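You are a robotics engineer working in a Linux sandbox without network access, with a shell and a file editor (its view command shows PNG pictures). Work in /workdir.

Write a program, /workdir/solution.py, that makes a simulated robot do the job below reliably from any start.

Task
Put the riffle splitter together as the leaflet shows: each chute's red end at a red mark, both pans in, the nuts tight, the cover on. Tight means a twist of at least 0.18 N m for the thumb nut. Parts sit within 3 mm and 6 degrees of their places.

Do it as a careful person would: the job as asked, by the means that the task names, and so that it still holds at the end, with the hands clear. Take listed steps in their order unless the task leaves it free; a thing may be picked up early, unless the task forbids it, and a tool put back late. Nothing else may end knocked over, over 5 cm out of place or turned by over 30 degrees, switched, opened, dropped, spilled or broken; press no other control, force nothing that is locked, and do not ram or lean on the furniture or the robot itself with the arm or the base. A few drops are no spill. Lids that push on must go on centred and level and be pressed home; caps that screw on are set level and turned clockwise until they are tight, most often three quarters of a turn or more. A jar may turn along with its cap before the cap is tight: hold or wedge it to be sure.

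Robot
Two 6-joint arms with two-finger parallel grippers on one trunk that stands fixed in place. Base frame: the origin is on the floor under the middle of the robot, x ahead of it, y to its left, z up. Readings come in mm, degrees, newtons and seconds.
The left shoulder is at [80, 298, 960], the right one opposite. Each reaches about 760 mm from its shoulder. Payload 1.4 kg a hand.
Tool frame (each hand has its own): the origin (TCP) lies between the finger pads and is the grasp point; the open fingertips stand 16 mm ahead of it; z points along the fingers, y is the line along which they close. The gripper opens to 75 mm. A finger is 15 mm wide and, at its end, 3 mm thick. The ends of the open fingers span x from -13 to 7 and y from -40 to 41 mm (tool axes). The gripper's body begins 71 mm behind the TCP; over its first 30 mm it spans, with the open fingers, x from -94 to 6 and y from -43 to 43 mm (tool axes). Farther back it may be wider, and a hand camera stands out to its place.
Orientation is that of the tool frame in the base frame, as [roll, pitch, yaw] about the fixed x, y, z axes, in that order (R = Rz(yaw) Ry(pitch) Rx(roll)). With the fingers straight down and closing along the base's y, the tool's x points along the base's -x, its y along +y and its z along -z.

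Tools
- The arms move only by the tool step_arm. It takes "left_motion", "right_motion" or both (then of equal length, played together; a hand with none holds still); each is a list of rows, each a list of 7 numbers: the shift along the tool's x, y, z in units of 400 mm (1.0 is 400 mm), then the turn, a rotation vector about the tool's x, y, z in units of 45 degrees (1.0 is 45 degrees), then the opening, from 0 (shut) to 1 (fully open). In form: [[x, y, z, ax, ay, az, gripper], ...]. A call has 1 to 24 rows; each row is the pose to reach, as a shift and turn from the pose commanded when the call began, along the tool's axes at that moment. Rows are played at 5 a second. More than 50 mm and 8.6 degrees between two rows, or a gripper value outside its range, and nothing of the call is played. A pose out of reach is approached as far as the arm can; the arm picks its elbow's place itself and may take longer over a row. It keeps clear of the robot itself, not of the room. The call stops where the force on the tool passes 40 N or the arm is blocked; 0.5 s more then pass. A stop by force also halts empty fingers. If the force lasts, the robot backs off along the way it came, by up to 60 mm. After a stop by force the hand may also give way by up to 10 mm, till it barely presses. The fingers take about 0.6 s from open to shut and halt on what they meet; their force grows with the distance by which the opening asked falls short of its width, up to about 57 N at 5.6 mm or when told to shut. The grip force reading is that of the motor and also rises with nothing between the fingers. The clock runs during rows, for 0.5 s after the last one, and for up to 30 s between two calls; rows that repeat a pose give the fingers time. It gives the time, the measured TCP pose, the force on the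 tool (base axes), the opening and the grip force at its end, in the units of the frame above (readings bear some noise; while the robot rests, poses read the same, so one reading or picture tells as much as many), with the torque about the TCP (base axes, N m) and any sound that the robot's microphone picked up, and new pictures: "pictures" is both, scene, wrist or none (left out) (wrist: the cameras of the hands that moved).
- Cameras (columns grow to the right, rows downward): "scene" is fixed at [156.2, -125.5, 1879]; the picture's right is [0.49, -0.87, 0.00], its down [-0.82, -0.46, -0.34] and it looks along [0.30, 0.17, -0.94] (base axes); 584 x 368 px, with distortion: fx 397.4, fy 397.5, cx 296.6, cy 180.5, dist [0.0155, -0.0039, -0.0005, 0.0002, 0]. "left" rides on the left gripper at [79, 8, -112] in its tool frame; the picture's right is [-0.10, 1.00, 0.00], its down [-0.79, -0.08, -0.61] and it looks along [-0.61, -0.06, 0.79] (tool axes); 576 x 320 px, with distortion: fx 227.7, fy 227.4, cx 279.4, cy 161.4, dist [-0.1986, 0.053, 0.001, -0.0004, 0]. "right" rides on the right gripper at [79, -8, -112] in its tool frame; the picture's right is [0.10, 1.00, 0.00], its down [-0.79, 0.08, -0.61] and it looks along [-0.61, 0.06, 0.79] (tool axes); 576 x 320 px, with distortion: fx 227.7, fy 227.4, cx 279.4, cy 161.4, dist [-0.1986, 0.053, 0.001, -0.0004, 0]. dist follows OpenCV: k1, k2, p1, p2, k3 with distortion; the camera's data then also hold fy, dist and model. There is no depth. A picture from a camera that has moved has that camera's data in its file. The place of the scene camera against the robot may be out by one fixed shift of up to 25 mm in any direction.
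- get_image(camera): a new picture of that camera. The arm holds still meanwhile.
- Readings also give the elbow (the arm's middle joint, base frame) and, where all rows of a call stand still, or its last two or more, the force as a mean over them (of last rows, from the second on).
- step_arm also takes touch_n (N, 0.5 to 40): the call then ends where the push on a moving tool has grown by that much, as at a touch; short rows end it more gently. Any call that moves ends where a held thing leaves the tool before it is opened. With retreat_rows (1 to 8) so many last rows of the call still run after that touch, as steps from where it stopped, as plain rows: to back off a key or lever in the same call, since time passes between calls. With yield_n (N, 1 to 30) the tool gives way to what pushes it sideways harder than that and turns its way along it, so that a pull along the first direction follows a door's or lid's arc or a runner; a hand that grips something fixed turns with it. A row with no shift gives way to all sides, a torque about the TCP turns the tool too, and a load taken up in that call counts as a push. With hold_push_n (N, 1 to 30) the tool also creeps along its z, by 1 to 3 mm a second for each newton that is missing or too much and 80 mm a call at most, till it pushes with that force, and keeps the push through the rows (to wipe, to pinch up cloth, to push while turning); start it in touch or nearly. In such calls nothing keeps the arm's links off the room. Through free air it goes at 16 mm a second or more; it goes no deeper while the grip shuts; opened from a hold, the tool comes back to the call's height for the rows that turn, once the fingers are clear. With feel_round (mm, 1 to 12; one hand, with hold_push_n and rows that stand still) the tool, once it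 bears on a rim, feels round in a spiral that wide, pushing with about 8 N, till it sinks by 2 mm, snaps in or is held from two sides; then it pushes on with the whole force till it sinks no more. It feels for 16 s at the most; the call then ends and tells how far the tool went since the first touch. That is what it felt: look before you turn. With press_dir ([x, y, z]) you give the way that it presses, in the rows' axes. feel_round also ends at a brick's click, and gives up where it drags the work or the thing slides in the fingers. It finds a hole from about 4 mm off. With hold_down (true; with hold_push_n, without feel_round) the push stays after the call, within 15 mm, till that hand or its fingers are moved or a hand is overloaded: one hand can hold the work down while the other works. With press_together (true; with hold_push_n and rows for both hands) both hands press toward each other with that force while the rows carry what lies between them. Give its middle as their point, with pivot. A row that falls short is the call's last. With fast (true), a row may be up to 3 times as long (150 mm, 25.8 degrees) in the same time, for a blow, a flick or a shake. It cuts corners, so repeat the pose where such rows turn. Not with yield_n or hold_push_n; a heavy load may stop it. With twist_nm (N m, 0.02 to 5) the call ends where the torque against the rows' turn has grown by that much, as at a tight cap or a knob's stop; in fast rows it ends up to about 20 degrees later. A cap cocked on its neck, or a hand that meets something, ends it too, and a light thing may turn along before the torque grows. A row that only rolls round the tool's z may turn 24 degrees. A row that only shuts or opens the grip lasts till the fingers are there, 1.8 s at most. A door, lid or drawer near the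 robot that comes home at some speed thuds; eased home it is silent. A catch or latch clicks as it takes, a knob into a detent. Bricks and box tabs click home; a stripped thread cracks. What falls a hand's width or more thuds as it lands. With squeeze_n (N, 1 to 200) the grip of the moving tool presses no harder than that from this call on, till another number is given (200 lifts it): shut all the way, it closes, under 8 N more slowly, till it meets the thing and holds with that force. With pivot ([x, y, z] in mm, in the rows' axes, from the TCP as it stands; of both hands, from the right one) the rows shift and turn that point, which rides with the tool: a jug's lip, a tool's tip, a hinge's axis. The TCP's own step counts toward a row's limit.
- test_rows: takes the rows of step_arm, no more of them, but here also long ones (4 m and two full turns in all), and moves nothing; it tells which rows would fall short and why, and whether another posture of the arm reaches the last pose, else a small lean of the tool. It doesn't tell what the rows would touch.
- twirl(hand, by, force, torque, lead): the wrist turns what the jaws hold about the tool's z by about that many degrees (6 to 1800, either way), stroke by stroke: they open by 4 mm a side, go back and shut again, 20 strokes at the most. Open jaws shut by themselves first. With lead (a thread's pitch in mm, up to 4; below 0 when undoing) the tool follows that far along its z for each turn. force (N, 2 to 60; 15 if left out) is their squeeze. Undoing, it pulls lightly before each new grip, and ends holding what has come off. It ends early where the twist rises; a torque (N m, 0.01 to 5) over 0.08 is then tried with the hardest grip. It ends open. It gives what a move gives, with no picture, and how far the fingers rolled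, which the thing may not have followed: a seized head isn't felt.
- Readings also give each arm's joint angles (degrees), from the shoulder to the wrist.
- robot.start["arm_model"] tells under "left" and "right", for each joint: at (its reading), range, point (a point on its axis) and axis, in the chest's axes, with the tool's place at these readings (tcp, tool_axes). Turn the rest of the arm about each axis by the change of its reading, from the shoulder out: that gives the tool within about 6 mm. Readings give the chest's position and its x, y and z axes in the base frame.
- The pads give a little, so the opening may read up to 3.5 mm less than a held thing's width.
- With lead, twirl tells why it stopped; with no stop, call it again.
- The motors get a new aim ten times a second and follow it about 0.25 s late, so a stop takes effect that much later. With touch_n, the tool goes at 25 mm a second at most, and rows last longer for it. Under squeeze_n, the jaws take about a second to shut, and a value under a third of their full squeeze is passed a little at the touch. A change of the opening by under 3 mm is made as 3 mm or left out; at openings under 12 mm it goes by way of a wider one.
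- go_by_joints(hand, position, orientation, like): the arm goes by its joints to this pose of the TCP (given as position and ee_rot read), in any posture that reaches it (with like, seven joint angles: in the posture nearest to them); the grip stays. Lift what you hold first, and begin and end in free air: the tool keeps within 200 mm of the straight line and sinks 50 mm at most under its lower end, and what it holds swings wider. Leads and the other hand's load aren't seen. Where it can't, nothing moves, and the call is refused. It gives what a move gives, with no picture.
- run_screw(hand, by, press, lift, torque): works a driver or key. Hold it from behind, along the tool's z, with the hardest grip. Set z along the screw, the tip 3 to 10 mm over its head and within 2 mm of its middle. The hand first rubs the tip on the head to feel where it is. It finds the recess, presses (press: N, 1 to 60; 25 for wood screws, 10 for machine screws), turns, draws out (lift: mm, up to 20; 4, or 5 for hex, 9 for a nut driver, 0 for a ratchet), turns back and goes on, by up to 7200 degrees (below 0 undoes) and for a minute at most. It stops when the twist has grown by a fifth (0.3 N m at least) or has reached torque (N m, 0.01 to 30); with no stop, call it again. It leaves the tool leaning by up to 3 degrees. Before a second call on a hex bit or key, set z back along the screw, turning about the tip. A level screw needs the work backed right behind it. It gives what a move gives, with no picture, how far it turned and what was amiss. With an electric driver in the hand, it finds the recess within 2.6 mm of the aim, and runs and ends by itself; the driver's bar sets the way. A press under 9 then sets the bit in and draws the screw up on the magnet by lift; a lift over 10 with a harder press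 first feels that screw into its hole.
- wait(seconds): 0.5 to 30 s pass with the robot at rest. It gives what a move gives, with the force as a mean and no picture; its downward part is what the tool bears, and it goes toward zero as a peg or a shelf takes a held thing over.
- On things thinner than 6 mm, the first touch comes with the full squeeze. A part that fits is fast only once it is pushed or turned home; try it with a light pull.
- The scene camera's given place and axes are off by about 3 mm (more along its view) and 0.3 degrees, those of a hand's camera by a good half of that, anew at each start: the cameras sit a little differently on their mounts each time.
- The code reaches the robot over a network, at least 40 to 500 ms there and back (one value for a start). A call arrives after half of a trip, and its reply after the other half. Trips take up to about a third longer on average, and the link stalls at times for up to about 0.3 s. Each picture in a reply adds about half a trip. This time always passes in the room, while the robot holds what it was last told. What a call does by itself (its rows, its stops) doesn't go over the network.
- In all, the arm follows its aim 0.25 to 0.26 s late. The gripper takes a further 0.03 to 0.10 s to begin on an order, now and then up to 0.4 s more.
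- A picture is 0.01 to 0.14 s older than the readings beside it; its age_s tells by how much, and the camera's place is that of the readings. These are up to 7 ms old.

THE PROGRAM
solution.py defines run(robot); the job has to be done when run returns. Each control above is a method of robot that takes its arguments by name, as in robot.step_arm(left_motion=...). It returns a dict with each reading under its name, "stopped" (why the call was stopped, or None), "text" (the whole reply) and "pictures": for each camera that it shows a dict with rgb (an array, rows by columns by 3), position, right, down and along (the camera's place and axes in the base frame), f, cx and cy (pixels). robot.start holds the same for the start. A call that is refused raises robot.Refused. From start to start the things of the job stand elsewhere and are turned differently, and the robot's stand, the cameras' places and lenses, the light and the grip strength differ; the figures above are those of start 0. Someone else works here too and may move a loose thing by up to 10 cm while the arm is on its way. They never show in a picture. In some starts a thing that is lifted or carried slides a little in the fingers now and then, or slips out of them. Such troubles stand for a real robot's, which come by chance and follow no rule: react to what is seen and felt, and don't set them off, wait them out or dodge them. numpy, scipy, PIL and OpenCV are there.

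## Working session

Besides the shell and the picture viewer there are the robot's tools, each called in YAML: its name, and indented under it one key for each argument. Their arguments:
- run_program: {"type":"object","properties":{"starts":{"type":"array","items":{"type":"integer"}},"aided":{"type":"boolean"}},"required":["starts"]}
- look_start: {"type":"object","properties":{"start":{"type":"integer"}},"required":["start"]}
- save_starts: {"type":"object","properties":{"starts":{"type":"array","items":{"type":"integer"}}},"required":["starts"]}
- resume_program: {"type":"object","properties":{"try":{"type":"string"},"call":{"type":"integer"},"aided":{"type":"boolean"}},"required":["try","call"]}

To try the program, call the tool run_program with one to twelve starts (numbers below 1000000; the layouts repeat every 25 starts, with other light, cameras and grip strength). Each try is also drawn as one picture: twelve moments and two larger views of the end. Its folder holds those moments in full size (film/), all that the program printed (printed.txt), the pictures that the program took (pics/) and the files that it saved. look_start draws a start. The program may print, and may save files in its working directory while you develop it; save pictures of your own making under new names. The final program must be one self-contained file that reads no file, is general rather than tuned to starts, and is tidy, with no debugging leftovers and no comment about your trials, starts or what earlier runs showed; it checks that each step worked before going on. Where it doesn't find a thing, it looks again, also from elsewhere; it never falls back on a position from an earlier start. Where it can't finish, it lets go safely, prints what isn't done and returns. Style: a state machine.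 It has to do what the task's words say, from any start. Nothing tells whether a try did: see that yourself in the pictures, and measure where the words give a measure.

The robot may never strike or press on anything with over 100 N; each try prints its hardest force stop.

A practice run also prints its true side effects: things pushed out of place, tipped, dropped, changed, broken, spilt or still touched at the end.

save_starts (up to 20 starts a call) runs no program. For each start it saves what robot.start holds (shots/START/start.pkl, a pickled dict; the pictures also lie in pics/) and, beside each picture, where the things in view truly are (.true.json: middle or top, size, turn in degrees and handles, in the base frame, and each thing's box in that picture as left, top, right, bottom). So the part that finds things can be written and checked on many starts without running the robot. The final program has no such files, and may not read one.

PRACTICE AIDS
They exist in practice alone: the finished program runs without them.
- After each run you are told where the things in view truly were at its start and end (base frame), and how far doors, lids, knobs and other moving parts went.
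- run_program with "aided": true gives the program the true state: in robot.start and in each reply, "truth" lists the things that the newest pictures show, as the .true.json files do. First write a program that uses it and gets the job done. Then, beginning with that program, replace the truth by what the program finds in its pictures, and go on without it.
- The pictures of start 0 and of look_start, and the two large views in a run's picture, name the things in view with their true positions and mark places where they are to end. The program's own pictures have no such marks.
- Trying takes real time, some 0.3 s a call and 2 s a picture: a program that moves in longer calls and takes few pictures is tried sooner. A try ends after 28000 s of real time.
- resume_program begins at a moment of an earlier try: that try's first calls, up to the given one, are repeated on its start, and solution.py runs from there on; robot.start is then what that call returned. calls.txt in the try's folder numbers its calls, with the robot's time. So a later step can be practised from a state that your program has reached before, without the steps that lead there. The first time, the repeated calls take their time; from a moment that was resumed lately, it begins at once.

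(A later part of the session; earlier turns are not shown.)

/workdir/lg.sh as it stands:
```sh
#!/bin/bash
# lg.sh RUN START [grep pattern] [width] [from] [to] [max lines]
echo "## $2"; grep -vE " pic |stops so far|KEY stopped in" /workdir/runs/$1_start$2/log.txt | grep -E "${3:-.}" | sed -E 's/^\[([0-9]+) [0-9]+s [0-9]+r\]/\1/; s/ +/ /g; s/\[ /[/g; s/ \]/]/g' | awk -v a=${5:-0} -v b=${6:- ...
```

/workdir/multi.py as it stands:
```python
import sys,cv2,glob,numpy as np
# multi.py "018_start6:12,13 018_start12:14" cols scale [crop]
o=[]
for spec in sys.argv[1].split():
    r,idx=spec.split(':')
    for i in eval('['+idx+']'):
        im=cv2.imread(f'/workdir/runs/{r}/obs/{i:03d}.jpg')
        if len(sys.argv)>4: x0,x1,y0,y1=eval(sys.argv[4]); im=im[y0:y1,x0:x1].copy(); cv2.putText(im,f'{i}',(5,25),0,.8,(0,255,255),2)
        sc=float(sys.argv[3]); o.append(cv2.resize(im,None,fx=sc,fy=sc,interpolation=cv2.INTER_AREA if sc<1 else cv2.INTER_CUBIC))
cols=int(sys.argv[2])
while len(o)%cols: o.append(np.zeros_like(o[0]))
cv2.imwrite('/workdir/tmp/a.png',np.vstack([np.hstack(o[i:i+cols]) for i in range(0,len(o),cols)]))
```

run_program:
  starts: [604,609,610,615,622,607,614,617,619,620,624,612]

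```text
start 604: the program ran to its end; ended at 2038 s after 567 calls; force stops 0; side effects: none; picture: runs/027_start604/film.png
truly, at the start (base frame, mm): splitter frame middle [561.0, -16.0, 805.0], turned -92.0 degrees; chute middle [414.0, 136.0, 765.0], turned -163.0 degrees; chute middle [435.0, 227.0, 765.0], turned 80.0 degrees; chute middle [449.0, 319.0, 765.0], turned 80.0 degrees; chute middle [392.0, 296.0, 765.0], turned -168.0 degrees; chute middle [419.0, 471.0, 765.0], turned -164.0 degrees; chute middle [514.0, 176.0, 765.0], turned 22.0 degrees; chute middle [534.0, 246.0, 765.0], turned 87.0 degrees; chute middle [528.0, 281.0, 765.0], turned -90.0 degrees; chute middle [527.0, 344.0, 765.0], turned -86.0 degrees; chute middle [536.0, 415.0, 765.0], turned 149.0 degrees; catch pan middle [621.0, 285.0, 761.0], turned -80.0 degrees; catch pan middle [732.0, 314.0, 761.0], turned -97.0 degrees; hopper middle [470.0, -356.0, 763.0], turned -85.0 degrees; dust cover middle [593.0, -320.0, 756.0], turned -90.0 degrees; thumb nut middle [673.0, -209.0, 748.0], turned 166.0 degrees
truly, at the end (base frame, mm): splitter frame middle [557.0, -13.0, 805.0], turned -94.0 degrees; chute middle [560.0, 32.0, 827.0], turned -94.0 degrees; chute middle [559.0, 14.0, 827.0], turned 86.0 degrees; chute middle [562.0, 50.0, 827.0], turned 86.0 degrees; chute middle [564.0, 68.0, 827.0], turned -94.0 degrees; chute middle [557.0, -23.0, 827.0], turned 86.0 degrees; chute middle [553.0, -76.0, 827.0], turned -94.0 degrees; chute middle [551.0, -94.0, 827.0], turned 86.0 degrees; chute middle [555.0, -40.0, 827.0], turned -94.0 degrees; chute middle [558.0, -4.0, 827.0], turned -94.0 degrees; chute middle [554.0, -58.0, 827.0], turned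 86.0 degrees; catch pan middle [619.0, -17.0, 769.0], turned -93.0 degrees; catch pan middle [497.0, -8.0, 769.0], turned -94.0 degrees; hopper middle [558.0, -13.0, 876.0], turned -94.0 degrees; dust cover middle [558.0, -12.0, 908.0], turned -94.0 degrees; thumb nut middle [567.0, 114.0, 865.0], turned 88.0 degrees
The splitter is assembled.

start 609: the program ran to its end; ended at 2006 s after 580 calls; force stops 0; side effects: none; picture: runs/027_start609/film.png
truly, at the start (base frame, mm): splitter frame middle [498.0, -104.0, 805.0], turned -82.0 degrees; chute middle [387.0, 118.0, 765.0], turned -103.0 degrees; chute middle [363.0, 196.0, 765.0], turned 82.0 degrees; chute middle [383.0, 241.0, 765.0], turned 112.0 degrees; chute middle [394.0, 321.0, 765.0], turned -86.0 degrees; chute middle [389.0, 399.0, 765.0], turned 155.0 degrees; chute middle [505.0, 128.0, 765.0], turned -107.0 degrees; chute middle [470.0, 169.0, 765.0], turned 92.0 degrees; chute middle [474.0, 240.0, 765.0], turned -75.0 degrees; chute middle [478.0, 298.0, 765.0], turned 44.0 degrees; chute middle [475.0, 386.0, 765.0], turned 74.0 degrees; catch pan middle [555.0, 268.0, 761.0], turned -89.0 degrees; catch pan middle [693.0, 277.0, 761.0], turned 106.0 degrees; hopper middle [405.0, -456.0, 763.0], turned 98.0 degrees; dust cover middle [550.0, -396.0, 756.0], turned -91.0 degrees; thumb nut middle [675.0, -355.0, 748.0], turned 94.0 degrees
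truly, at the end (base frame, mm): splitter frame middle [498.0, -104.0, 805.0], turned -82.0 degrees; chute middle [487.0, -24.0, 827.0], turned -82.0 degrees; chute middle [505.0, -167.0, 827.0], turned -83.0 degrees; chute middle [489.0, -42.0, 827.0], turned 98.0 degrees; chute middle [491.0, -60.0, 827.0], turned -82.0 degrees; chute middle [499.0, -113.0, 827.0], turned 97.0 degrees; chute middle [508.0, -184.0, 827.0], turned 98.0 degrees; chute middle [504.0, -149.0, 827.0], turned 98.0 degrees; chute middle [496.0, -95.0, 827.0], turned -82.0 degrees; chute middle [501.0, -132.0, 827.0], turned -82.0 degrees; chute middle [494.0, -77.0, 827.0], turned 97.0 degrees; catch pan middle [558.0, -98.0, 769.0], turned -83.0 degrees; catch pan middle [437.0, -111.0, 769.0], turned 97.0 degrees; hopper middle [498.0, -105.0, 876.0], turned 97.0 degrees; dust cover middle [497.0, -104.0, 908.0], turned -83.0 degrees; thumb nut middle [481.0, 23.0, 865.0], turned 67.0 degrees
The splitter is assembled.

start 610: the program ran to its end; ended at 2049 s after 568 calls; force stops 0; side effects: none; picture: runs/027_start610/film.png
truly, at the start (base frame, mm): splitter frame middle [489.0, -77.0, 805.0], turned -85.0 degrees; chute middle [383.0, 128.0, 765.0], turned 41.0 degrees; chute middle [393.0, 183.0, 765.0], turned 90.0 degrees; chute middle [371.0, 224.0, 765.0], turned 114.0 degrees; chute middle [420.0, 295.0, 765.0], turned -21.0 degrees; chute middle [365.0, 360.0, 765.0], turned 60.0 degrees; chute middle [592.0, 117.0, 765.0], turned 124.0 degrees; chute middle [500.0, 174.0, 765.0], turned 16.0 degrees; chute middle [487.0, 230.0, 765.0], turned -98.0 degrees; chute middle [480.0, 277.0, 765.0], turned 51.0 degrees; chute middle [574.0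, 366.0, 765.0], turned 101.0 degrees; catch pan middle [577.0, 248.0, 761.0], turned -92.0 degrees; catch pan middle [714.0, 242.0, 761.0], turned -88.0 degrees; hopper middle [408.0, -395.0, 763.0], turned -95.0 degrees; dust cover middle [543.0, -405.0, 756.0], turned -95.0 degrees; thumb nut middle [724.0, -324.0, 748.0], turned -86.0 degrees
truly, at the end (base frame, mm): splitter frame middle [489.0, -77.0, 805.0], turned -85.0 degrees; chute middle [491.0, -104.0, 827.0], turned -85.0 degrees; chute middle [483.0, -14.0, 827.0], turned 96.0 degrees; chute middle [494.0, -140.0, 827.0], turned -85.0 degrees; chute middle [482.0, 4.0, 827.0], turned -85.0 degrees; chute middle [488.0, -69.0, 827.0], turned -85.0 degrees; chute middle [496.0, -158.0, 827.0], turned 95.0 degrees; chute middle [493.0, -122.0, 827.0], turned 94.0 degrees; chute middle [486.0, -32.0, 827.0], turned -85.0 degrees; chute middle [486.0, -51.0, 827.0], turned 95.0 degrees; chute middle [490.0, -86.0, 827.0], turned 95.0 degrees; catch pan middle [549.0, -73.0, 769.0], turned -85.0 degrees; catch pan middle [428.0, -81.0, 769.0], turned -85.0 degrees; hopper middle [489.0, -78.0, 876.0], turned -85.0 degrees; dust cover middle [489.0, -78.0, 908.0], turned -85.0 degrees; thumb nut middle [500.0, -205.0, 865.0], turned 34.0 degrees
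The splitter is assembled.

start 615: the program ran to its end; ended at 1684 s after 515 calls; force stops 0; side effects: none; picture: runs/027_start615/film.png
truly, at the start (base frame, mm): splitter frame middle [484.0, -81.0, 805.0], turned -86.0 degrees; chute middle [419.0, 122.0, 765.0], turned -106.0 degrees; chute middle [371.0, 169.0, 765.0], turned 82.0 degrees; chute middle [391.0, 214.0, 765.0], turned 98.0 degrees; chute middle [396.0, 273.0, 765.0], turned 83.0 degrees; chute middle [358.0, 345.0, 765.0], turned -162.0 degrees; chute middle [490.0, 110.0, 765.0], turned -152.0 degrees; chute middle [476.0, 188.0, 765.0], turned 88.0 degrees; chute middle [471.0, 219.0, 765.0], turned -91.0 degrees; chute middle [468.0, 308.0, 765.0], turned -151.0 degrees; chute middle [566.0, 342.0, 765.0], turned -134.0 degrees; catch pan middle [558.0, 215.0, 761.0], turned -91.0 degrees; catch pan middle [663.0, 307.0, 761.0], turned 100.0 degrees; hopper middle [402.0, -396.0, 763.0], turned -82.0 degrees; dust cover middle [534.0, -368.0, 756.0], turned -90.0 degrees; thumb nut middle [651.0, -322.0, 748.0], turned 108.0 degrees
truly, at the end (base frame, mm): splitter frame middle [484.0, -81.0, 805.0], turned -86.0 degrees; chute middle [481.0, -36.0, 827.0], turned -86.0 degrees; chute middle [482.0, -54.0, 827.0], turned 94.0 degrees; chute middle [485.0, -90.0, 827.0], turned 94.0 degrees; chute middle [480.0, -18.0, 827.0], turned 94.0 degrees; chute middle [483.0, -72.0, 827.0], turned -86.0 degrees; chute middle [490.0, -161.0, 827.0], turned 94.0 degrees; chute middle [487.0, -126.0, 827.0], turned 94.0 degrees; chute middle [488.0, -144.0, 827.0], turned -86.0 degrees; chute middle [478.0, 0.0, 827.0], turned -86.0 degrees; chute middle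 [486.0, -108.0, 827.0], turned -86.0 degrees; catch pan middle [545.0, -78.0, 769.0], turned -86.0 degrees; catch pan middle [423.0, -84.0, 769.0], turned 94.0 degrees; hopper middle [484.0, -82.0, 876.0], turned -86.0 degrees; dust cover middle [484.0, -81.0, 908.0], turned -86.0 degrees; thumb nut middle [475.0, 47.0, 865.0], turned 47.0 degrees
truly, parts that move: brown sample box lid flap turns from 90 (shut) to 0 (open) degrees: 0 at the start, 0 to 0 on the way, 0 at the end; brown sample box right lid wing turns from 90 (shut) to 0 (open) degrees: 0 at the start, 0 to 0 on the way, 0 at the end
The splitter is assembled.

start 622: the program ran to its end; ended at 1692 s after 507 calls; force stops 0; side effects: none; picture: runs/027_start622/film.png
truly, at the start (base frame, mm): splitter frame middle [526.0, 27.0, 805.0], turned 92.0 degrees; chute middle [391.0, 150.0, 765.0], turned -19.0 degrees; chute middle [369.0, 281.0, 765.0], turned 91.0 degrees; chute middle [368.0, 247.0, 765.0], turned 90.0 degrees; chute middle [407.0, 355.0, 765.0], turned -85.0 degrees; chute middle [425.0, 428.0, 765.0], turned 46.0 degrees; chute middle [385.0, 207.0, 765.0], turned 73.0 degrees; chute middle [449.0, 275.0, 765.0], turned 161.0 degrees; chute middle [486.0, 338.0, 765.0], turned -105.0 degrees; chute middle [490.0, 375.0, 765.0], turned -94.0 degrees; chute middle [423.0, 484.0, 765.0], turned -88.0 degrees; catch pan middle [568.0, 340.0, 761.0], turned -90.0 degrees; catch pan middle [706.0, 396.0, 761.0], turned -111.0 degrees; hopper middle [428.0, -343.0, 763.0], turned -91.0 degrees; dust cover middle [576.0, -267.0, 756.0], turned -93.0 degrees; thumb nut middle [749.0, -234.0, 748.0], turned -105.0 degrees
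truly, at the end (base frame, mm): splitter frame middle [526.0, 27.0, 805.0], turned 92.0 degrees; chute middle [524.0, 90.0, 827.0], turned 92.0 degrees; chute middle [524.0, 54.0, 827.0], turned 91.0 degrees; chute middle [527.0, -36.0, 827.0], turned -88.0 degrees; chute middle [524.0, 71.0, 827.0], turned -88.0 degrees; chute middle [525.0, 18.0, 827.0], turned 92.0 degrees; chute middle [528.0, -54.0, 827.0], turned 92.0 degrees; chute middle [526.0, -18.0, 827.0], turned 92.0 degrees; chute middle [525.0, 36.0, 827.0], turned -88.0 degrees; chute middle [526.0, 0.0, 827.0], turned -89.0 degrees; chute middle [523.0, 108.0, 827.0], turned -88.0 degrees; catch pan middle [586.0, 29.0, 769.0], turned -88.0 degrees; catch pan middle [465.0, 26.0, 769.0], turned -88.0 degrees; hopper middle [526.0, 26.0, 876.0], turned -89.0 degrees; dust cover middle [527.0, 27.0, 908.0], turned -89.0 degrees; thumb nut middle [529.0, -101.0, 865.0], turned -89.0 degrees
truly, parts that move: brown sample box lid flap turns from 90 (shut) to 0 (open) degrees: 0 at the start, 0 to 0 on the way, 0 at the end
The splitter is assembled.

start 607: the program ran to its end; ended at 1976 s after 509 calls; force stops 0; side effects: none; picture: runs/027_start607/film.png
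truly, at the start (base frame, mm): splitter frame middle [504.0, -85.0, 805.0], turned -89.0 degrees; chute middle [476.0, 92.0, 765.0], turned 74.0 degrees; chute middle [420.0, 151.0, 765.0], turned 164.0 degrees; chute middle [384.0, 247.0, 765.0], turned 108.0 degrees; chute middle [489.0, 309.0, 765.0], turned -51.0 degrees; chute middle [551.0, 397.0, 765.0], turned -143.0 degrees; chute middle [561.0, 115.0, 765.0], turned -77.0 degrees; chute middle [489.0, 142.0, 765.0], turned 69.0 degrees; chute middle [488.0, 222.0, 765.0], turned -83.0 degrees; chute middle [479.0, 258.0, 765.0], turned -98.0 degrees; chute middle [379.0, 323.0, 765.0], turned 75.0 degrees; catch pan middle [575.0, 258.0, 761.0], turned -95.0 degrees; catch pan middle [696.0, 253.0, 761.0], turned -79.0 degrees; hopper middle [407.0, -412.0, 763.0], turned -90.0 degrees; dust cover middle [544.0, -407.0, 756.0], turned -84.0 degrees; thumb nut middle [692.0, -325.0, 748.0], turned 119.0 degrees
truly, at the end (base frame, mm): splitter frame middle [504.0, -85.0, 805.0], turned -89.0 degrees; chute middle [505.0, -94.0, 827.0], turned 91.0 degrees; chute middle [502.0, -4.0, 827.0], turned -89.0 degrees; chute middle [505.0, -130.0, 827.0], turned 91.0 degrees; chute middle [504.0, -76.0, 827.0], turned -89.0 degrees; chute middle [504.0, -40.0, 827.0], turned -90.0 degrees; chute middle [506.0, -167.0, 827.0], turned 91.0 degrees; chute middle [503.0, -59.0, 827.0], turned 91.0 degrees; chute middle [506.0, -148.0, 827.0], turned -89.0 degrees; chute middle [505.0, -112.0, 827.0], turned -88.0 degrees; chute middle [503.0, -22.0, 827.0], turned 91.0 degrees; catch pan middle [567.0, -85.0, 769.0], turned -88.0 degrees; catch pan middle [443.0, -86.0, 769.0], turned -89.0 degrees; hopper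 middle [505.0, -86.0, 876.0], turned -89.0 degrees; dust cover middle [505.0, -85.0, 908.0], turned -89.0 degrees; thumb nut middle [507.0, -213.0, 865.0], turned 119.0 degrees
The splitter is assembled.

start 614: the program ran to its end; ended at 1983 s after 554 calls; force stops 0; side effects: none; picture: runs/027_start614/film.png
truly, at the start (base frame, mm): splitter frame middle [505.0, 12.0, 805.0], turned -94.0 degrees; chute middle [393.0, 193.0, 765.0], turned -110.0 degrees; chute middle [399.0, 238.0, 765.0], turned 90.0 degrees; chute middle [390.0, 291.0, 765.0], turned 71.0 degrees; chute middle [405.0, 390.0, 765.0], turned 81.0 degrees; chute middle [438.0, 439.0, 765.0], turned -104.0 degrees; chute middle [489.0, 226.0, 765.0], turned -167.0 degrees; chute middle [580.0, 206.0, 765.0], turned 75.0 degrees; chute middle [492.0, 334.0, 765.0], turned -83.0 degrees; chute middle [467.0, 288.0, 765.0], turned -62.0 degrees; chute middle [372.0, 489.0, 765.0], turned 91.0 degrees; catch pan middle [568.0, 340.0, 761.0], turned -90.0 degrees; catch pan middle [675.0, 401.0, 761.0], turned -110.0 degrees; hopper middle [367.0, -343.0, 763.0], turned 103.0 degrees; dust cover middle [567.0, -275.0, 756.0], turned -107.0 degrees; thumb nut middle [707.0, -237.0, 748.0], turned 98.0 degrees
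truly, at the end (base frame, mm): splitter frame middle [505.0, 12.0, 805.0], turned -94.0 degrees; chute middle [511.0, 92.0, 827.0], turned -94.0 degrees; chute middle [505.0, 3.0, 827.0], turned 86.0 degrees; chute middle [510.0, 75.0, 827.0], turned 86.0 degrees; chute middle [502.0, -33.0, 827.0], turned 86.0 degrees; chute middle [509.0, 56.0, 827.0], turned -95.0 degrees; chute middle [506.0, 21.0, 827.0], turned -94.0 degrees; chute middle [500.0, -51.0, 827.0], turned -94.0 degrees; chute middle [499.0, -69.0, 827.0], turned 85.0 degrees; chute middle [504.0, -15.0, 827.0], turned -95.0 degrees; chute middle [508.0, 38.0, 827.0], turned 86.0 degrees; catch pan middle [567.0, 7.0, 769.0], turned -93.0 degrees; catch pan middle [445.0, 17.0, 769.0], turned -94.0 degrees; hopper middle [506.0, 11.0, 876.0], turned 86.0 degrees; dust cover middle [505.0, 12.0, 908.0], turned -95.0 degrees; thumb nut middle [515.0, 140.0, 865.0], turned 75.0 degrees
truly, parts that move: brown sample box lid flap turns from 90 (shut) to 0 (open) degrees: 0 at the start, 0 to 0 on the way, 0 at the end; brown sample box left lid wing turns from 90 (shut) to 0 (open) degrees: 0 at the start, 0 to 0 on the way, 0 at the end; brown sample box lid turns from 90 (shut) to 0 (open) degrees: 0 at the start, 0 to 0 on the way, 0 at the end; brown sample box right lid wing turns from 90 (shut) to 0 (open) degrees: 0 at the start, 0 to 0 on the way, 0 at the end
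The splitter is assembled.

start 617: the program ran to its end; ended at 1790 s after 509 calls; force stops 0; side effects: none; picture: runs/027_start617/film.png
truly, at the start (base frame, mm): splitter frame middle [488.0, -43.0, 805.0], turned 84.0 degrees; chute middle [373.0, 151.0, 765.0], turned -88.0 degrees; chute middle [382.0, 188.0, 765.0], turned 89.0 degrees; chute middle [372.0, 272.0, 765.0], turned -82.0 degrees; chute middle [405.0, 316.0, 765.0], turned 110.0 degrees; chute middle [409.0, 373.0, 765.0], turned 111.0 degrees; chute middle [447.0, 133.0, 765.0], turned -86.0 degrees; chute middle [469.0, 178.0, 765.0], turned 96.0 degrees; chute middle [471.0, 231.0, 765.0], turned -59.0 degrees; chute middle [473.0, 310.0, 765.0], turned -88.0 degrees; chute middle [516.0, 373.0, 765.0], turned 178.0 degrees; catch pan middle [559.0, 235.0, 761.0], turned -95.0 degrees; catch pan middle [684.0, 291.0, 761.0], turned 117.0 degrees; hopper middle [407.0, -411.0, 763.0], turned -90.0 degrees; dust cover middle [527.0, -462.0, 756.0], turned 89.0 degrees; thumb nut middle [701.0, -323.0, 748.0], turned 16.0 degrees
truly, at the end (base frame, mm): splitter frame middle [488.0, -43.0, 805.0], turned 84.0 degrees; chute middle [492.0, 1.0, 827.0], turned -97.0 degrees; chute middle [491.0, -16.0, 827.0], turned 84.0 degrees; chute middle [497.0, 37.0, 827.0], turned -96.0 degrees; chute middle [480.0, -124.0, 827.0], turned 84.0 degrees; chute middle [494.0, 20.0, 827.0], turned 84.0 degrees; chute middle [482.0, -106.0, 827.0], turned -96.0 degrees; chute middle [487.0, -52.0, 827.0], turned 84.0 degrees; chute middle [486.0, -70.0, 827.0], turned -96.0 degrees; chute middle [490.0, -34.0, 827.0], turned -95.0 degrees; chute middle [483.0, -88.0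, 827.0], turned 84.0 degrees; catch pan middle [549.0, -50.0, 769.0], turned -96.0 degrees; catch pan middle [426.0, -37.0, 769.0], turned 84.0 degrees; hopper middle [489.0, -44.0, 876.0], turned -96.0 degrees; dust cover middle [489.0, -43.0, 908.0], turned 84.0 degrees; thumb nut middle [475.0, -171.0, 865.0], turned -12.0 degrees
The splitter is assembled.

start 619: the program ran to its end; ended at 1593 s after 504 calls; force stops 0; side effects: none; picture: runs/027_start619/film.png
truly, at the start (base frame, mm): splitter frame middle [478.0, 26.0, 805.0], turned -89.0 degrees; chute middle [410.0, 210.0, 765.0], turned 54.0 degrees; chute middle [365.0, 282.0, 765.0], turned 96.0 degrees; chute middle [365.0, 316.0, 765.0], turned -93.0 degrees; chute middle [393.0, 394.0, 765.0], turned -109.0 degrees; chute middle [464.0, 446.0, 765.0], turned -32.0 degrees; chute middle [613.0, 164.0, 765.0], turned 166.0 degrees; chute middle [451.0, 262.0, 765.0], turned 76.0 degrees; chute middle [435.0, 320.0, 765.0], turned -111.0 degrees; chute middle [463.0, 378.0, 765.0], turned -95.0 degrees; chute middle [413.0, 452.0, 765.0], turned -161.0 degrees; catch pan middle [570.0, 333.0, 761.0], turned -85.0 degrees; catch pan middle [712.0, 357.0, 761.0], turned -75.0 degrees; hopper middle [411.0, -363.0, 763.0], turned 101.0 degrees; dust cover middle [560.0, -246.0, 756.0], turned -87.0 degrees; thumb nut middle [689.0, -222.0, 748.0], turned 4.0 degrees
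truly, at the end (base frame, mm): splitter frame middle [478.0, 26.0, 805.0], turned -89.0 degrees; chute middle [478.0, 53.0, 827.0], turned 91.0 degrees; chute middle [478.0, 17.0, 827.0], turned 91.0 degrees; chute middle [478.0, -19.0, 827.0], turned 91.0 degrees; chute middle [478.0, 71.0, 827.0], turned -90.0 degrees; chute middle [479.0, -37.0, 827.0], turned -89.0 degrees; chute middle [479.0, -55.0, 827.0], turned 91.0 degrees; chute middle [477.0, 89.0, 827.0], turned 90.0 degrees; chute middle [478.0, 35.0, 827.0], turned -90.0 degrees; chute middle [479.0, -1.0, 827.0], turned -89.0 degrees; chute middle [477.0, 107.0, 827.0], turned -89.0 degrees; catch pan middle [539.0, 27.0, 769.0], turned -90.0 degrees; catch pan middle [416.0, 26.0, 769.0], turned -89.0 degrees; hopper middle [478.0, 26.0, 876.0], turned 90.0 degrees; dust cover middle [479.0, 26.0, 908.0], turned -90.0 degrees; thumb nut middle [479.0, -102.0, 865.0], turned -18.0 degrees
The splitter is assembled.

start 620: the program ran to its end; ended at 1763 s after 481 calls; force stops 1, the hardest at 40 N; side effects: none; picture: runs/027_start620/film.png
truly, at the start (base frame, mm): splitter frame middle [485.0, -56.0, 805.0], turned 90.0 degrees; chute middle [379.0, 141.0, 765.0], turned -76.0 degrees; chute middle [408.0, 195.0, 765.0], turned 78.0 degrees; chute middle [411.0, 239.0, 765.0], turned 88.0 degrees; chute middle [370.0, 308.0, 765.0], turned -50.0 degrees; chute middle [365.0, 379.0, 765.0], turned -21.0 degrees; chute middle [473.0, 127.0, 765.0], turned -112.0 degrees; chute middle [478.0, 183.0, 765.0], turned 90.0 degrees; chute middle [478.0, 231.0, 765.0], turned -90.0 degrees; chute middle [445.0, 295.0, 765.0], turned -104.0 degrees; chute middle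 [445.0, 344.0, 765.0], turned 83.0 degrees; catch pan middle [559.0, 227.0, 761.0], turned -84.0 degrees; catch pan middle [682.0, 255.0, 761.0], turned -99.0 degrees; hopper middle [392.0, -435.0, 763.0], turned -93.0 degrees; dust cover middle [517.0, -328.0, 756.0], turned -89.0 degrees; thumb nut middle [683.0, -328.0, 748.0], turned -94.0 degrees
truly, at the end (base frame, mm): splitter frame middle [485.0, -56.0, 805.0], turned 90.0 degrees; chute middle [484.0, -47.0, 827.0], turned -90.0 degrees; chute middle [485.0, -65.0, 827.0], turned 90.0 degrees; chute middle [485.0, 7.0, 827.0], turned 90.0 degrees; chute middle [485.0, -11.0, 827.0], turned -90.0 degrees; chute middle [485.0, -83.0, 827.0], turned -90.0 degrees; chute middle [485.0, -137.0, 827.0], turned 89.0 degrees; chute middle [485.0, -101.0, 827.0], turned 90.0 degrees; chute middle [484.0, -119.0, 827.0], turned -90.0 degrees; chute middle [486.0, 25.0, 827.0], turned -90.0 degrees; chute middle [485.0, -29.0, 827.0], turned 90.0 degrees; catch pan middle [546.0, -58.0, 769.0], turned -91.0 degrees; catch pan middle [424.0, -55.0, 769.0], turned -90.0 degrees; hopper middle [484.0, -57.0, 876.0], turned -90.0 degrees; dust cover middle [484.0, -56.0, 908.0], turned -90.0 degrees; thumb nut middle [484.0, -184.0, 865.0], turned -112.0 degrees
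The splitter is assembled.

start 624: the program ran to its end; ended at 1876 s after 564 calls; force stops 0; side effects: none; picture: runs/027_start624/film.png
truly, at the start (base frame, mm): splitter frame middle [532.0, -14.0, 805.0], turned -101.0 degrees; chute middle [457.0, 169.0, 765.0], turned -85.0 degrees; chute middle [467.0, 232.0, 765.0], turned 122.0 degrees; chute middle [380.0, 333.0, 765.0], turned 166.0 degrees; chute middle [437.0, 301.0, 765.0], turned -86.0 degrees; chute middle [482.0, 386.0, 765.0], turned -31.0 degrees; chute middle [558.0, 176.0, 765.0], turned -74.0 degrees; chute middle [535.0, 222.0, 765.0], turned -66.0 degrees; chute middle [539.0, 267.0, 765.0], turned -83.0 degrees; chute middle [545.0, 320.0, 765.0], turned -49.0 degrees; chute middle [549.0, 446.0, 765.0], turned -135.0 degrees; catch pan middle [628.0, 301.0, 761.0], turned -87.0 degrees; catch pan middle [740.0, 307.0, 761.0], turned -83.0 degrees; hopper middle [443.0, -336.0, 763.0], turned -90.0 degrees; dust cover middle [566.0, -321.0, 756.0], turned 86.0 degrees; thumb nut middle [703.0, -368.0, 748.0], turned 56.0 degrees
truly, at the end (base frame, mm): splitter frame middle [531.0, -13.0, 805.0], turned -102.0 degrees; chute middle [547.0, 66.0, 827.0], turned -102.0 degrees; chute middle [536.0, 13.0, 827.0], turned 78.0 degrees; chute middle [543.0, 49.0, 827.0], turned 78.0 degrees; chute middle [517.0, -75.0, 827.0], turned -102.0 degrees; chute middle [540.0, 31.0, 827.0], turned -102.0 degrees; chute middle [522.0, -57.0, 827.0], turned 78.0 degrees; chute middle [514.0, -92.0, 827.0], turned 78.0 degrees; chute middle [529.0, -22.0, 827.0], turned 79.0 degrees; chute middle [532.0, -5.0, 827.0], turned -102.0 degrees; chute middle [525.0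, -39.0, 827.0], turned -102.0 degrees; catch pan middle [591.0, -25.0, 769.0], turned -101.0 degrees; catch pan middle [471.0, -1.0, 769.0], turned -102.0 degrees; hopper middle [530.0, -14.0, 876.0], turned -102.0 degrees; dust cover middle [531.0, -13.0, 908.0], turned 78.0 degrees; thumb nut middle [505.0, -138.0, 865.0], turned 57.0 degrees
The splitter is assembled.

start 612: the program ran to its end; ended at 1650 s after 542 calls; force stops 0; side effects: none; picture: runs/027_start612/film.png
truly, at the start (base frame, mm): splitter frame middle [499.0, -46.0, 805.0], turned -81.0 degrees; chute middle [400.0, 133.0, 765.0], turned -92.0 degrees; chute middle [403.0, 212.0, 765.0], turned 105.0 degrees; chute middle [338.0, 178.0, 765.0], turned -175.0 degrees; chute middle [376.0, 284.0, 765.0], turned -80.0 degrees; chute middle [394.0, 346.0, 765.0], turned 75.0 degrees; chute middle [482.0, 142.0, 765.0], turned -96.0 degrees; chute middle [496.0, 184.0, 765.0], turned 96.0 degrees; chute middle [494.0, 218.0, 765.0], turned -92.0 degrees; chute middle [498.0, 303.0, 765.0], turned -155.0 degrees; chute middle [460.0, 377.0, 765.0], turned -43.0 degrees; catch pan middle [578.0, 255.0, 761.0], turned -85.0 degrees; catch pan middle [715.0, 249.0, 761.0], turned -73.0 degrees; hopper middle [401.0, -436.0, 763.0], turned -92.0 degrees; dust cover middle [544.0, -501.0, 756.0], turned 86.0 degrees; thumb nut middle [554.0, -235.0, 748.0], turned 88.0 degrees
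truly, at the end (base frame, mm): splitter frame middle [499.0, -47.0, 805.0], turned -82.0 degrees; chute middle [492.0, -2.0, 827.0], turned -82.0 degrees; chute middle [496.0, -20.0, 827.0], turned 98.0 degrees; chute middle [508.0, -109.0, 827.0], turned -81.0 degrees; chute middle [498.0, -37.0, 827.0], turned -82.0 degrees; chute middle [490.0, 16.0, 827.0], turned 99.0 degrees; chute middle [505.0, -91.0, 827.0], turned 98.0 degrees; chute middle [501.0, -55.0, 827.0], turned 98.0 degrees; chute middle [511.0, -127.0, 827.0], turned 99.0 degrees; chute middle [487.0, 34.0, 827.0], turned -82.0 degrees; chute middle [503.0, -73.0, 827.0], turned -81.0 degrees; catch pan middle [561.0, -38.0, 769.0], turned -83.0 degrees; catch pan middle [438.0, -54.0, 769.0], turned -82.0 degrees; hopper middle [500.0, -47.0, 876.0], turned -82.0 degrees; dust cover middle [499.0, -47.0, 908.0], turned 98.0 degrees; thumb nut middle [518.0, -173.0, 865.0], turned 12.0 degrees
The splitter is assembled.
```

```bash
cd /workdir && cp -r src src_v7 && python build.py built_v7.py | tail -1; for s in 604 609 610 615 622 607 614 617 619 620 624 612; do ./lg.sh 027 $s "TROUBLE|LOST|GONE|stopped|STOP|missing|relock|CRASH" 130 0 9999 12; done
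```

```text
2611 lines; longest 145
## 604
16 GONE
70 LOST pan [746.78 307.02 -0.09]
70 TROUBLE the pan is not where it was
75 missing []
## 609
447 STOPPED stopped in row 22 (left hand): the held thing left the tool; the commanded pose is now the
## 610
23 TROUBLE out of the left arm's reach
## 615
## 622
53 GONE
236 STOPPED stopped in row 6 (right hand): the held thing left the tool; the commanded pose is now the
236 TROUBLE the right arm stopped: stopped in row 6 (right hand): the held thing left the tool; the commanded pose is now the meas
237 LOST hopper [429.86 -363.03 41.77]
238 missing []
## 607
23 missing []
## 614
21 GONE
21 missing []
27 GONE
262 STOPPED stopped in row 7 (right hand): the held thing left the tool; the commanded pose is now the
262 TROUBLE the right arm stopped: stopped in row 7 (right hand): the held thing left the tool; the commanded pose is now the meas
263 LOST chute [385.07 122.36 36.78]
264 missing []
## 617
12 GONE
13 GONE
17 GONE
23 missing []
202 STOPPED stopped in row 7 (left hand): the held thing left the tool; the commanded pose is now the 
202 TROUBLE the left arm stopped: stopped in row 7 (left hand): the held thing left the tool; the commanded pose is now the measur
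203 LOST chute [466.27 232.55 37.62]
204 missing []
## 619
## 620
46 STOPPED stopped in row 1 (left hand): the force on the tool passed its limit at 40 N (the readings
46 TROUBLE the left arm stopped: stopped in row 1 (left hand): the force on the tool passed its limit at 40 N (the readings are fr
48 GONE
48 TROUBLE the pan is not where it was
50 missing []
## 624
17 LOST pan [645.15 322.76 0.04]
17 TROUBLE the pan is not where it was
18 missing []
23 STOPPED stopped in row 8 (left hand): the held thing left the tool; the commanded pose is now the 
23 TROUBLE the left arm stopped: stopped in row 8 (left hand): the held thing left the tool; the commanded pose is now the measure
24 LOST pan [662.49 394.01 54.46]
25 missing []
223 STOPPED stopped in row 9 (left hand): the held thing left the tool; the commanded pose is now the 
223 TROUBLE the left arm stopped: stopped in row 9 (left hand): the held thing left the tool; the commanded pose is now the measur
224 LOST chute [539.27 301.34 19.74]
226 missing []
## 612
```

```bash
cd /workdir && for s in 604 609 610 615 622 607 614 617 619 620 624 612; do f=runs/027_start$s/log.txt; echo "$s slid:$(grep -c ' slid' $f) push:$(grep -c '== PUSH' $f) pushed:$(grep -c ' pushed' $f) dip:$(grep -c '  dip' $f) level:$(grep -c '  level' $f) rub:$(grep -c ' rub' $f) onstud:$(grep -c 'on stud' $f) farin:$(grep -c 'far in' $f) corner:$(grep -c ' corner' $f) twist:$(grep -c ' twist' $f) tighten:$(grep -c '== TIGHTEN' $f) checks:$(grep -c '== CHECK' $f)"; done; for s in 604 609 610 615 622 607 614 617 619 620 624 612; do echo "$s: $(grep -E ' twist (0|45|60) ' runs/027_start$s/log.txt | sed -E 's/.*twist ([0-9]+) ([0-9.]+) ([-0-9.]+) ([0-9.]+).*/\1:\3/' | tr '\n' ' ')"; done
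```

```text
604 slid:6 push:1 pushed:6 dip:14 level:13 rub:9 onstud:3 farin:1 corner:1 twist:70 tighten:2 checks:18
609 slid:5 push:1 pushed:5 dip:13 level:12 rub:5 onstud:3 farin:1 corner:1 twist:62 tighten:2 checks:17
610 slid:4 push:1 pushed:4 dip:12 level:12 rub:8 onstud:3 farin:1 corner:1 twist:54 tighten:2 checks:17
615 slid:4 push:1 pushed:6 dip:11 level:11 rub:9 onstud:3 farin:1 corner:2 twist:57 tighten:2 checks:17
622 slid:4 push:1 pushed:4 dip:10 level:10 rub:10 onstud:3 farin:1 corner:2 twist:57 tighten:2 checks:17
607 slid:5 push:2 pushed:10 dip:11 level:11 rub:8 onstud:4 farin:1 corner:1 twist:57 tighten:2 checks:18
614 slid:4 push:1 pushed:5 dip:11 level:11 rub:8 onstud:3 farin:1 corner:2 twist:57 tighten:2 checks:17
617 slid:5 push:1 pushed:5 dip:11 level:11 rub:10 onstud:3 farin:1 corner:2 twist:49 tighten:2 checks:17
619 slid:5 push:1 pushed:4 dip:10 level:10 rub:7 onstud:4 farin:1 corner:1 twist:50 tighten:2 checks:17
620 slid:4 push:1 pushed:6 dip:12 level:12 rub:7 onstud:3 farin:1 corner:1 twist:51 tighten:2 checks:17
624 slid:6 push:1 pushed:6 dip:12 level:12 rub:7 onstud:3 farin:1 corner:1 twist:63 tighten:2 checks:18
612 slid:4 push:1 pushed:6 dip:11 level:11 rub:7 onstud:3 farin:2 corner:1 twist:56 tighten:2 checks:17
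604: 0:0.09 45:0.61 0:0.09 45:0.34 60:0.7 
609: 0:0.06 45:0.12 0:0.09 45:0.08 0:0.1 45:0.11 0:0.06 45:0.53 0:0.09 45:0.52 
610: 0:0.09 45:0.1 0:0.11 45:0.48 0:0.03 45:0.56 
615: 0:0.09 45:0.14 0:0.03 45:0.31 60:0.71 0:0.05 45:0.08 0:0.08 45:0.11 0:0.06 45:0.48 
622: 0:0.09 45:0.48 0:0.07 45:0.5 
607: 0:0.1 45:0.48 0:0.06 45:0.07 0:0.07 45:0.1 0:0.08 45:0.48 
614: 0:0.1 45:0.21 0:0.07 45:0.53 0:0.05 45:0.34 60:0.54 
617: 0:0.05 45:0.29 60:0.45 0:0.06 45:0.38 
619: 0:0.09 45:0.12 0:0.05 45:0.66 0:0.06 45:0.6 
620: 0:0.08 45:0.57 0:0.06 45:0.57 
624: 0:0.06 45:0.66 0:0.12 45:0.53 
612: 0:0.06 45:0.53 0:0.09 45:0.14 0:0.11 45:0.66 
```

```bash
cd /workdir && ./lg.sh 027 620 "." 260 40 56 40 | grep -v " try "; ./lg.sh 027 610 "." 160 16 27 20 | grep -v " try "; grep -n "" runs/027_start620/calls.txt | sed -n 45,49p | cut -c1-260
```

```text
## 620
42 lagged [0.1 1.3 -0. 0.8 0.1 0.3] 0.9
43 lagged [0.1 1.3 -0. 1. -0. -0.] 1.0
44 lagged [0.2 1.3 0.2 1.4 0.1 0.1] 1.0
45 lagged [-0. 1.5 0. 2.2 0.4 -0.2] 1.0
46 STOPPED stopped in row 1 (left hand): the force on the tool passed its limit at 40 N (the readings
46 TROUBLE the left arm stopped: stopped in row 1 (left hand): the force on the tool passed its limit at 40 N (the readings are from after the stop); the commanded pose is now the measured one
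46 == RECOVER
47 == CHOOSE
47 MOVE pan [691. 269. -0.] left to near pan cost 1.6 lean 52 along 0.0
47 == TAKE
48 refit pan 80 0.39 84 0.38
48 doubt pan [690.43 267.55] 80 0.39 0.32
48 GONE
48 TROUBLE the pan is not where it was
48 == RECOVER
48 == SEARCH
50 found pan [747. 344. 0.] -11 0
50 missing []
50 == CHOOSE
50 MOVE pan [747. 344. 0.] left to near pan cost 1.6 lean 52 along 0.0
50 == TAKE
## 610
16 found pan [582. 253. -0.] -2 0
16 found pan [717. 248. 0.] 3 0
16 found chute [595. 122. 0.] -146 0
17 found chute [504. 178. 0.] 105 0
17 == CHOOSE
17 MOVE pan [581. 253. -0.] left to far pan cost 5.3 lean 22 along 78.0
17 == TAKE
22 take [1.6 -0.7 1. -0.1 -1.5 -0.2] width 2.5 104 0.79
23 held [1.3 0. -1.7 -0. -2.1 0.3] 136 0.89
23 == FIT
23 TROUBLE out of the left arm's reach
23 == RECOVER
24 == CHOOSE
24 MOVE pan [579. 257. 31.] left to [572. 244.] cost 7.3 lean 20 along 0.0
24 == SET_DOWN
25 held [1.2 0.6 -1.2 0.7 -3.1 0.5] 128 0.98
45:45 174.9 s step_arm
46:46 176.1 s step_arm
47:47 178.4 s step_arm
48:48 180.7 s step_arm
49:49 186.1 s step_arm
```

```bash
cd /workdir && ./lg.sh 027 620 "." 160 30 46 40 | grep -v " try "; grep " pic " runs/027_start620/log.txt | awk '{gsub(/\[/,"",$1); if ($1+0>=36 && $1+0<=50) print}' | cut -c1-230
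```

```text
## 620
31 pushed 40 44.3 [0.8 44. 6.3 3.3 -0.5 -0.3] 44 0.98
32 pushed 10 11.8 [0.7 13.1 4.7 2.8 -0.5 -0.5] 21 0.9
33 pushed 0 1.3 [0.1 1.2 0.1 0.1 -0. -0.] 9 0.22
34 pushed -1.5 1.2 [-0. 1.2 -0.1 -0. 0. 0.] 8 0.12
35 pushed -3 1.0 [0.5 1.3 0.7 0.2 -0.1 -0.2] 8 0.88
36 pushed -5 -1.0 [0.7 -0.2 0.7 -0. -0.1 -0.2] 8 1.0
38 == CHECK
39 seat far pan [0.3 -0.9 1.8 0. -0.4 -0.4] 78 0.94 2.0
39 seat far pan [0.3 -0.9 1.8 0. -0.4 -0.4] 78 0.94 2.0
39 seat far pan [0.3 -0.9 1.8 0. -0.4 -0.4] 78 0.94 2.0
39 == CHOOSE
39 MOVE pan [691. 267. -0.] left to near pan cost 0.8 lean 45 along 0.0
39 == TAKE
42 lagged [0.1 1.3 -0. 0.8 0.1 0.3] 0.9
43 lagged [0.1 1.3 -0. 1. -0. -0.] 1.0
44 lagged [0.2 1.3 0.2 1.4 0.1 0.1] 1.0
45 lagged [-0. 1.5 0. 2.2 0.4 -0.2] 1.0
46 STOPPED stopped in row 1 (left hand): the force on the tool passed its limit at 40 N (the readings
46 TROUBLE the left arm stopped: stopped in row 1 (left hand): the force on the tool passed its limit at 40 N (the readings are from after the stop); the comman
46 == RECOVER
36 140s 239r] pic 27 push_pan fr:43/0.74 ch:55/0.55 pa:8/1.00
38 145s 245r] pic 28 do_check fr:51/0.88 ch:55/0.64 pa:6/0.83 pa:21/0.95
39 153s 257r] pic 29 do_check fr:106/0.65 ho:17/0.06 co:28/1.00 nu:12/1.00 nu:6/0.17 pa:78/0.94
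40 158s 263r] pic 30 confirm pa:95/0.99
42 165s 272r] pic 31 take pa:93/0.39
48 181s 307r] pic 32 confirm pa:80/0.39
49 186s 320r] pic 33 look_at fr:215/0.78 ho:101/0.69 co:42/0.88 nu:16/1.00 nu:10/1.00 pa:36/1.00
50 192s 332r] pic 34 look_at
```

```bash
cd /workdir && python multi.py "027_start620:30,31,32,34" 2 1.0
```

```text
(no output)
```

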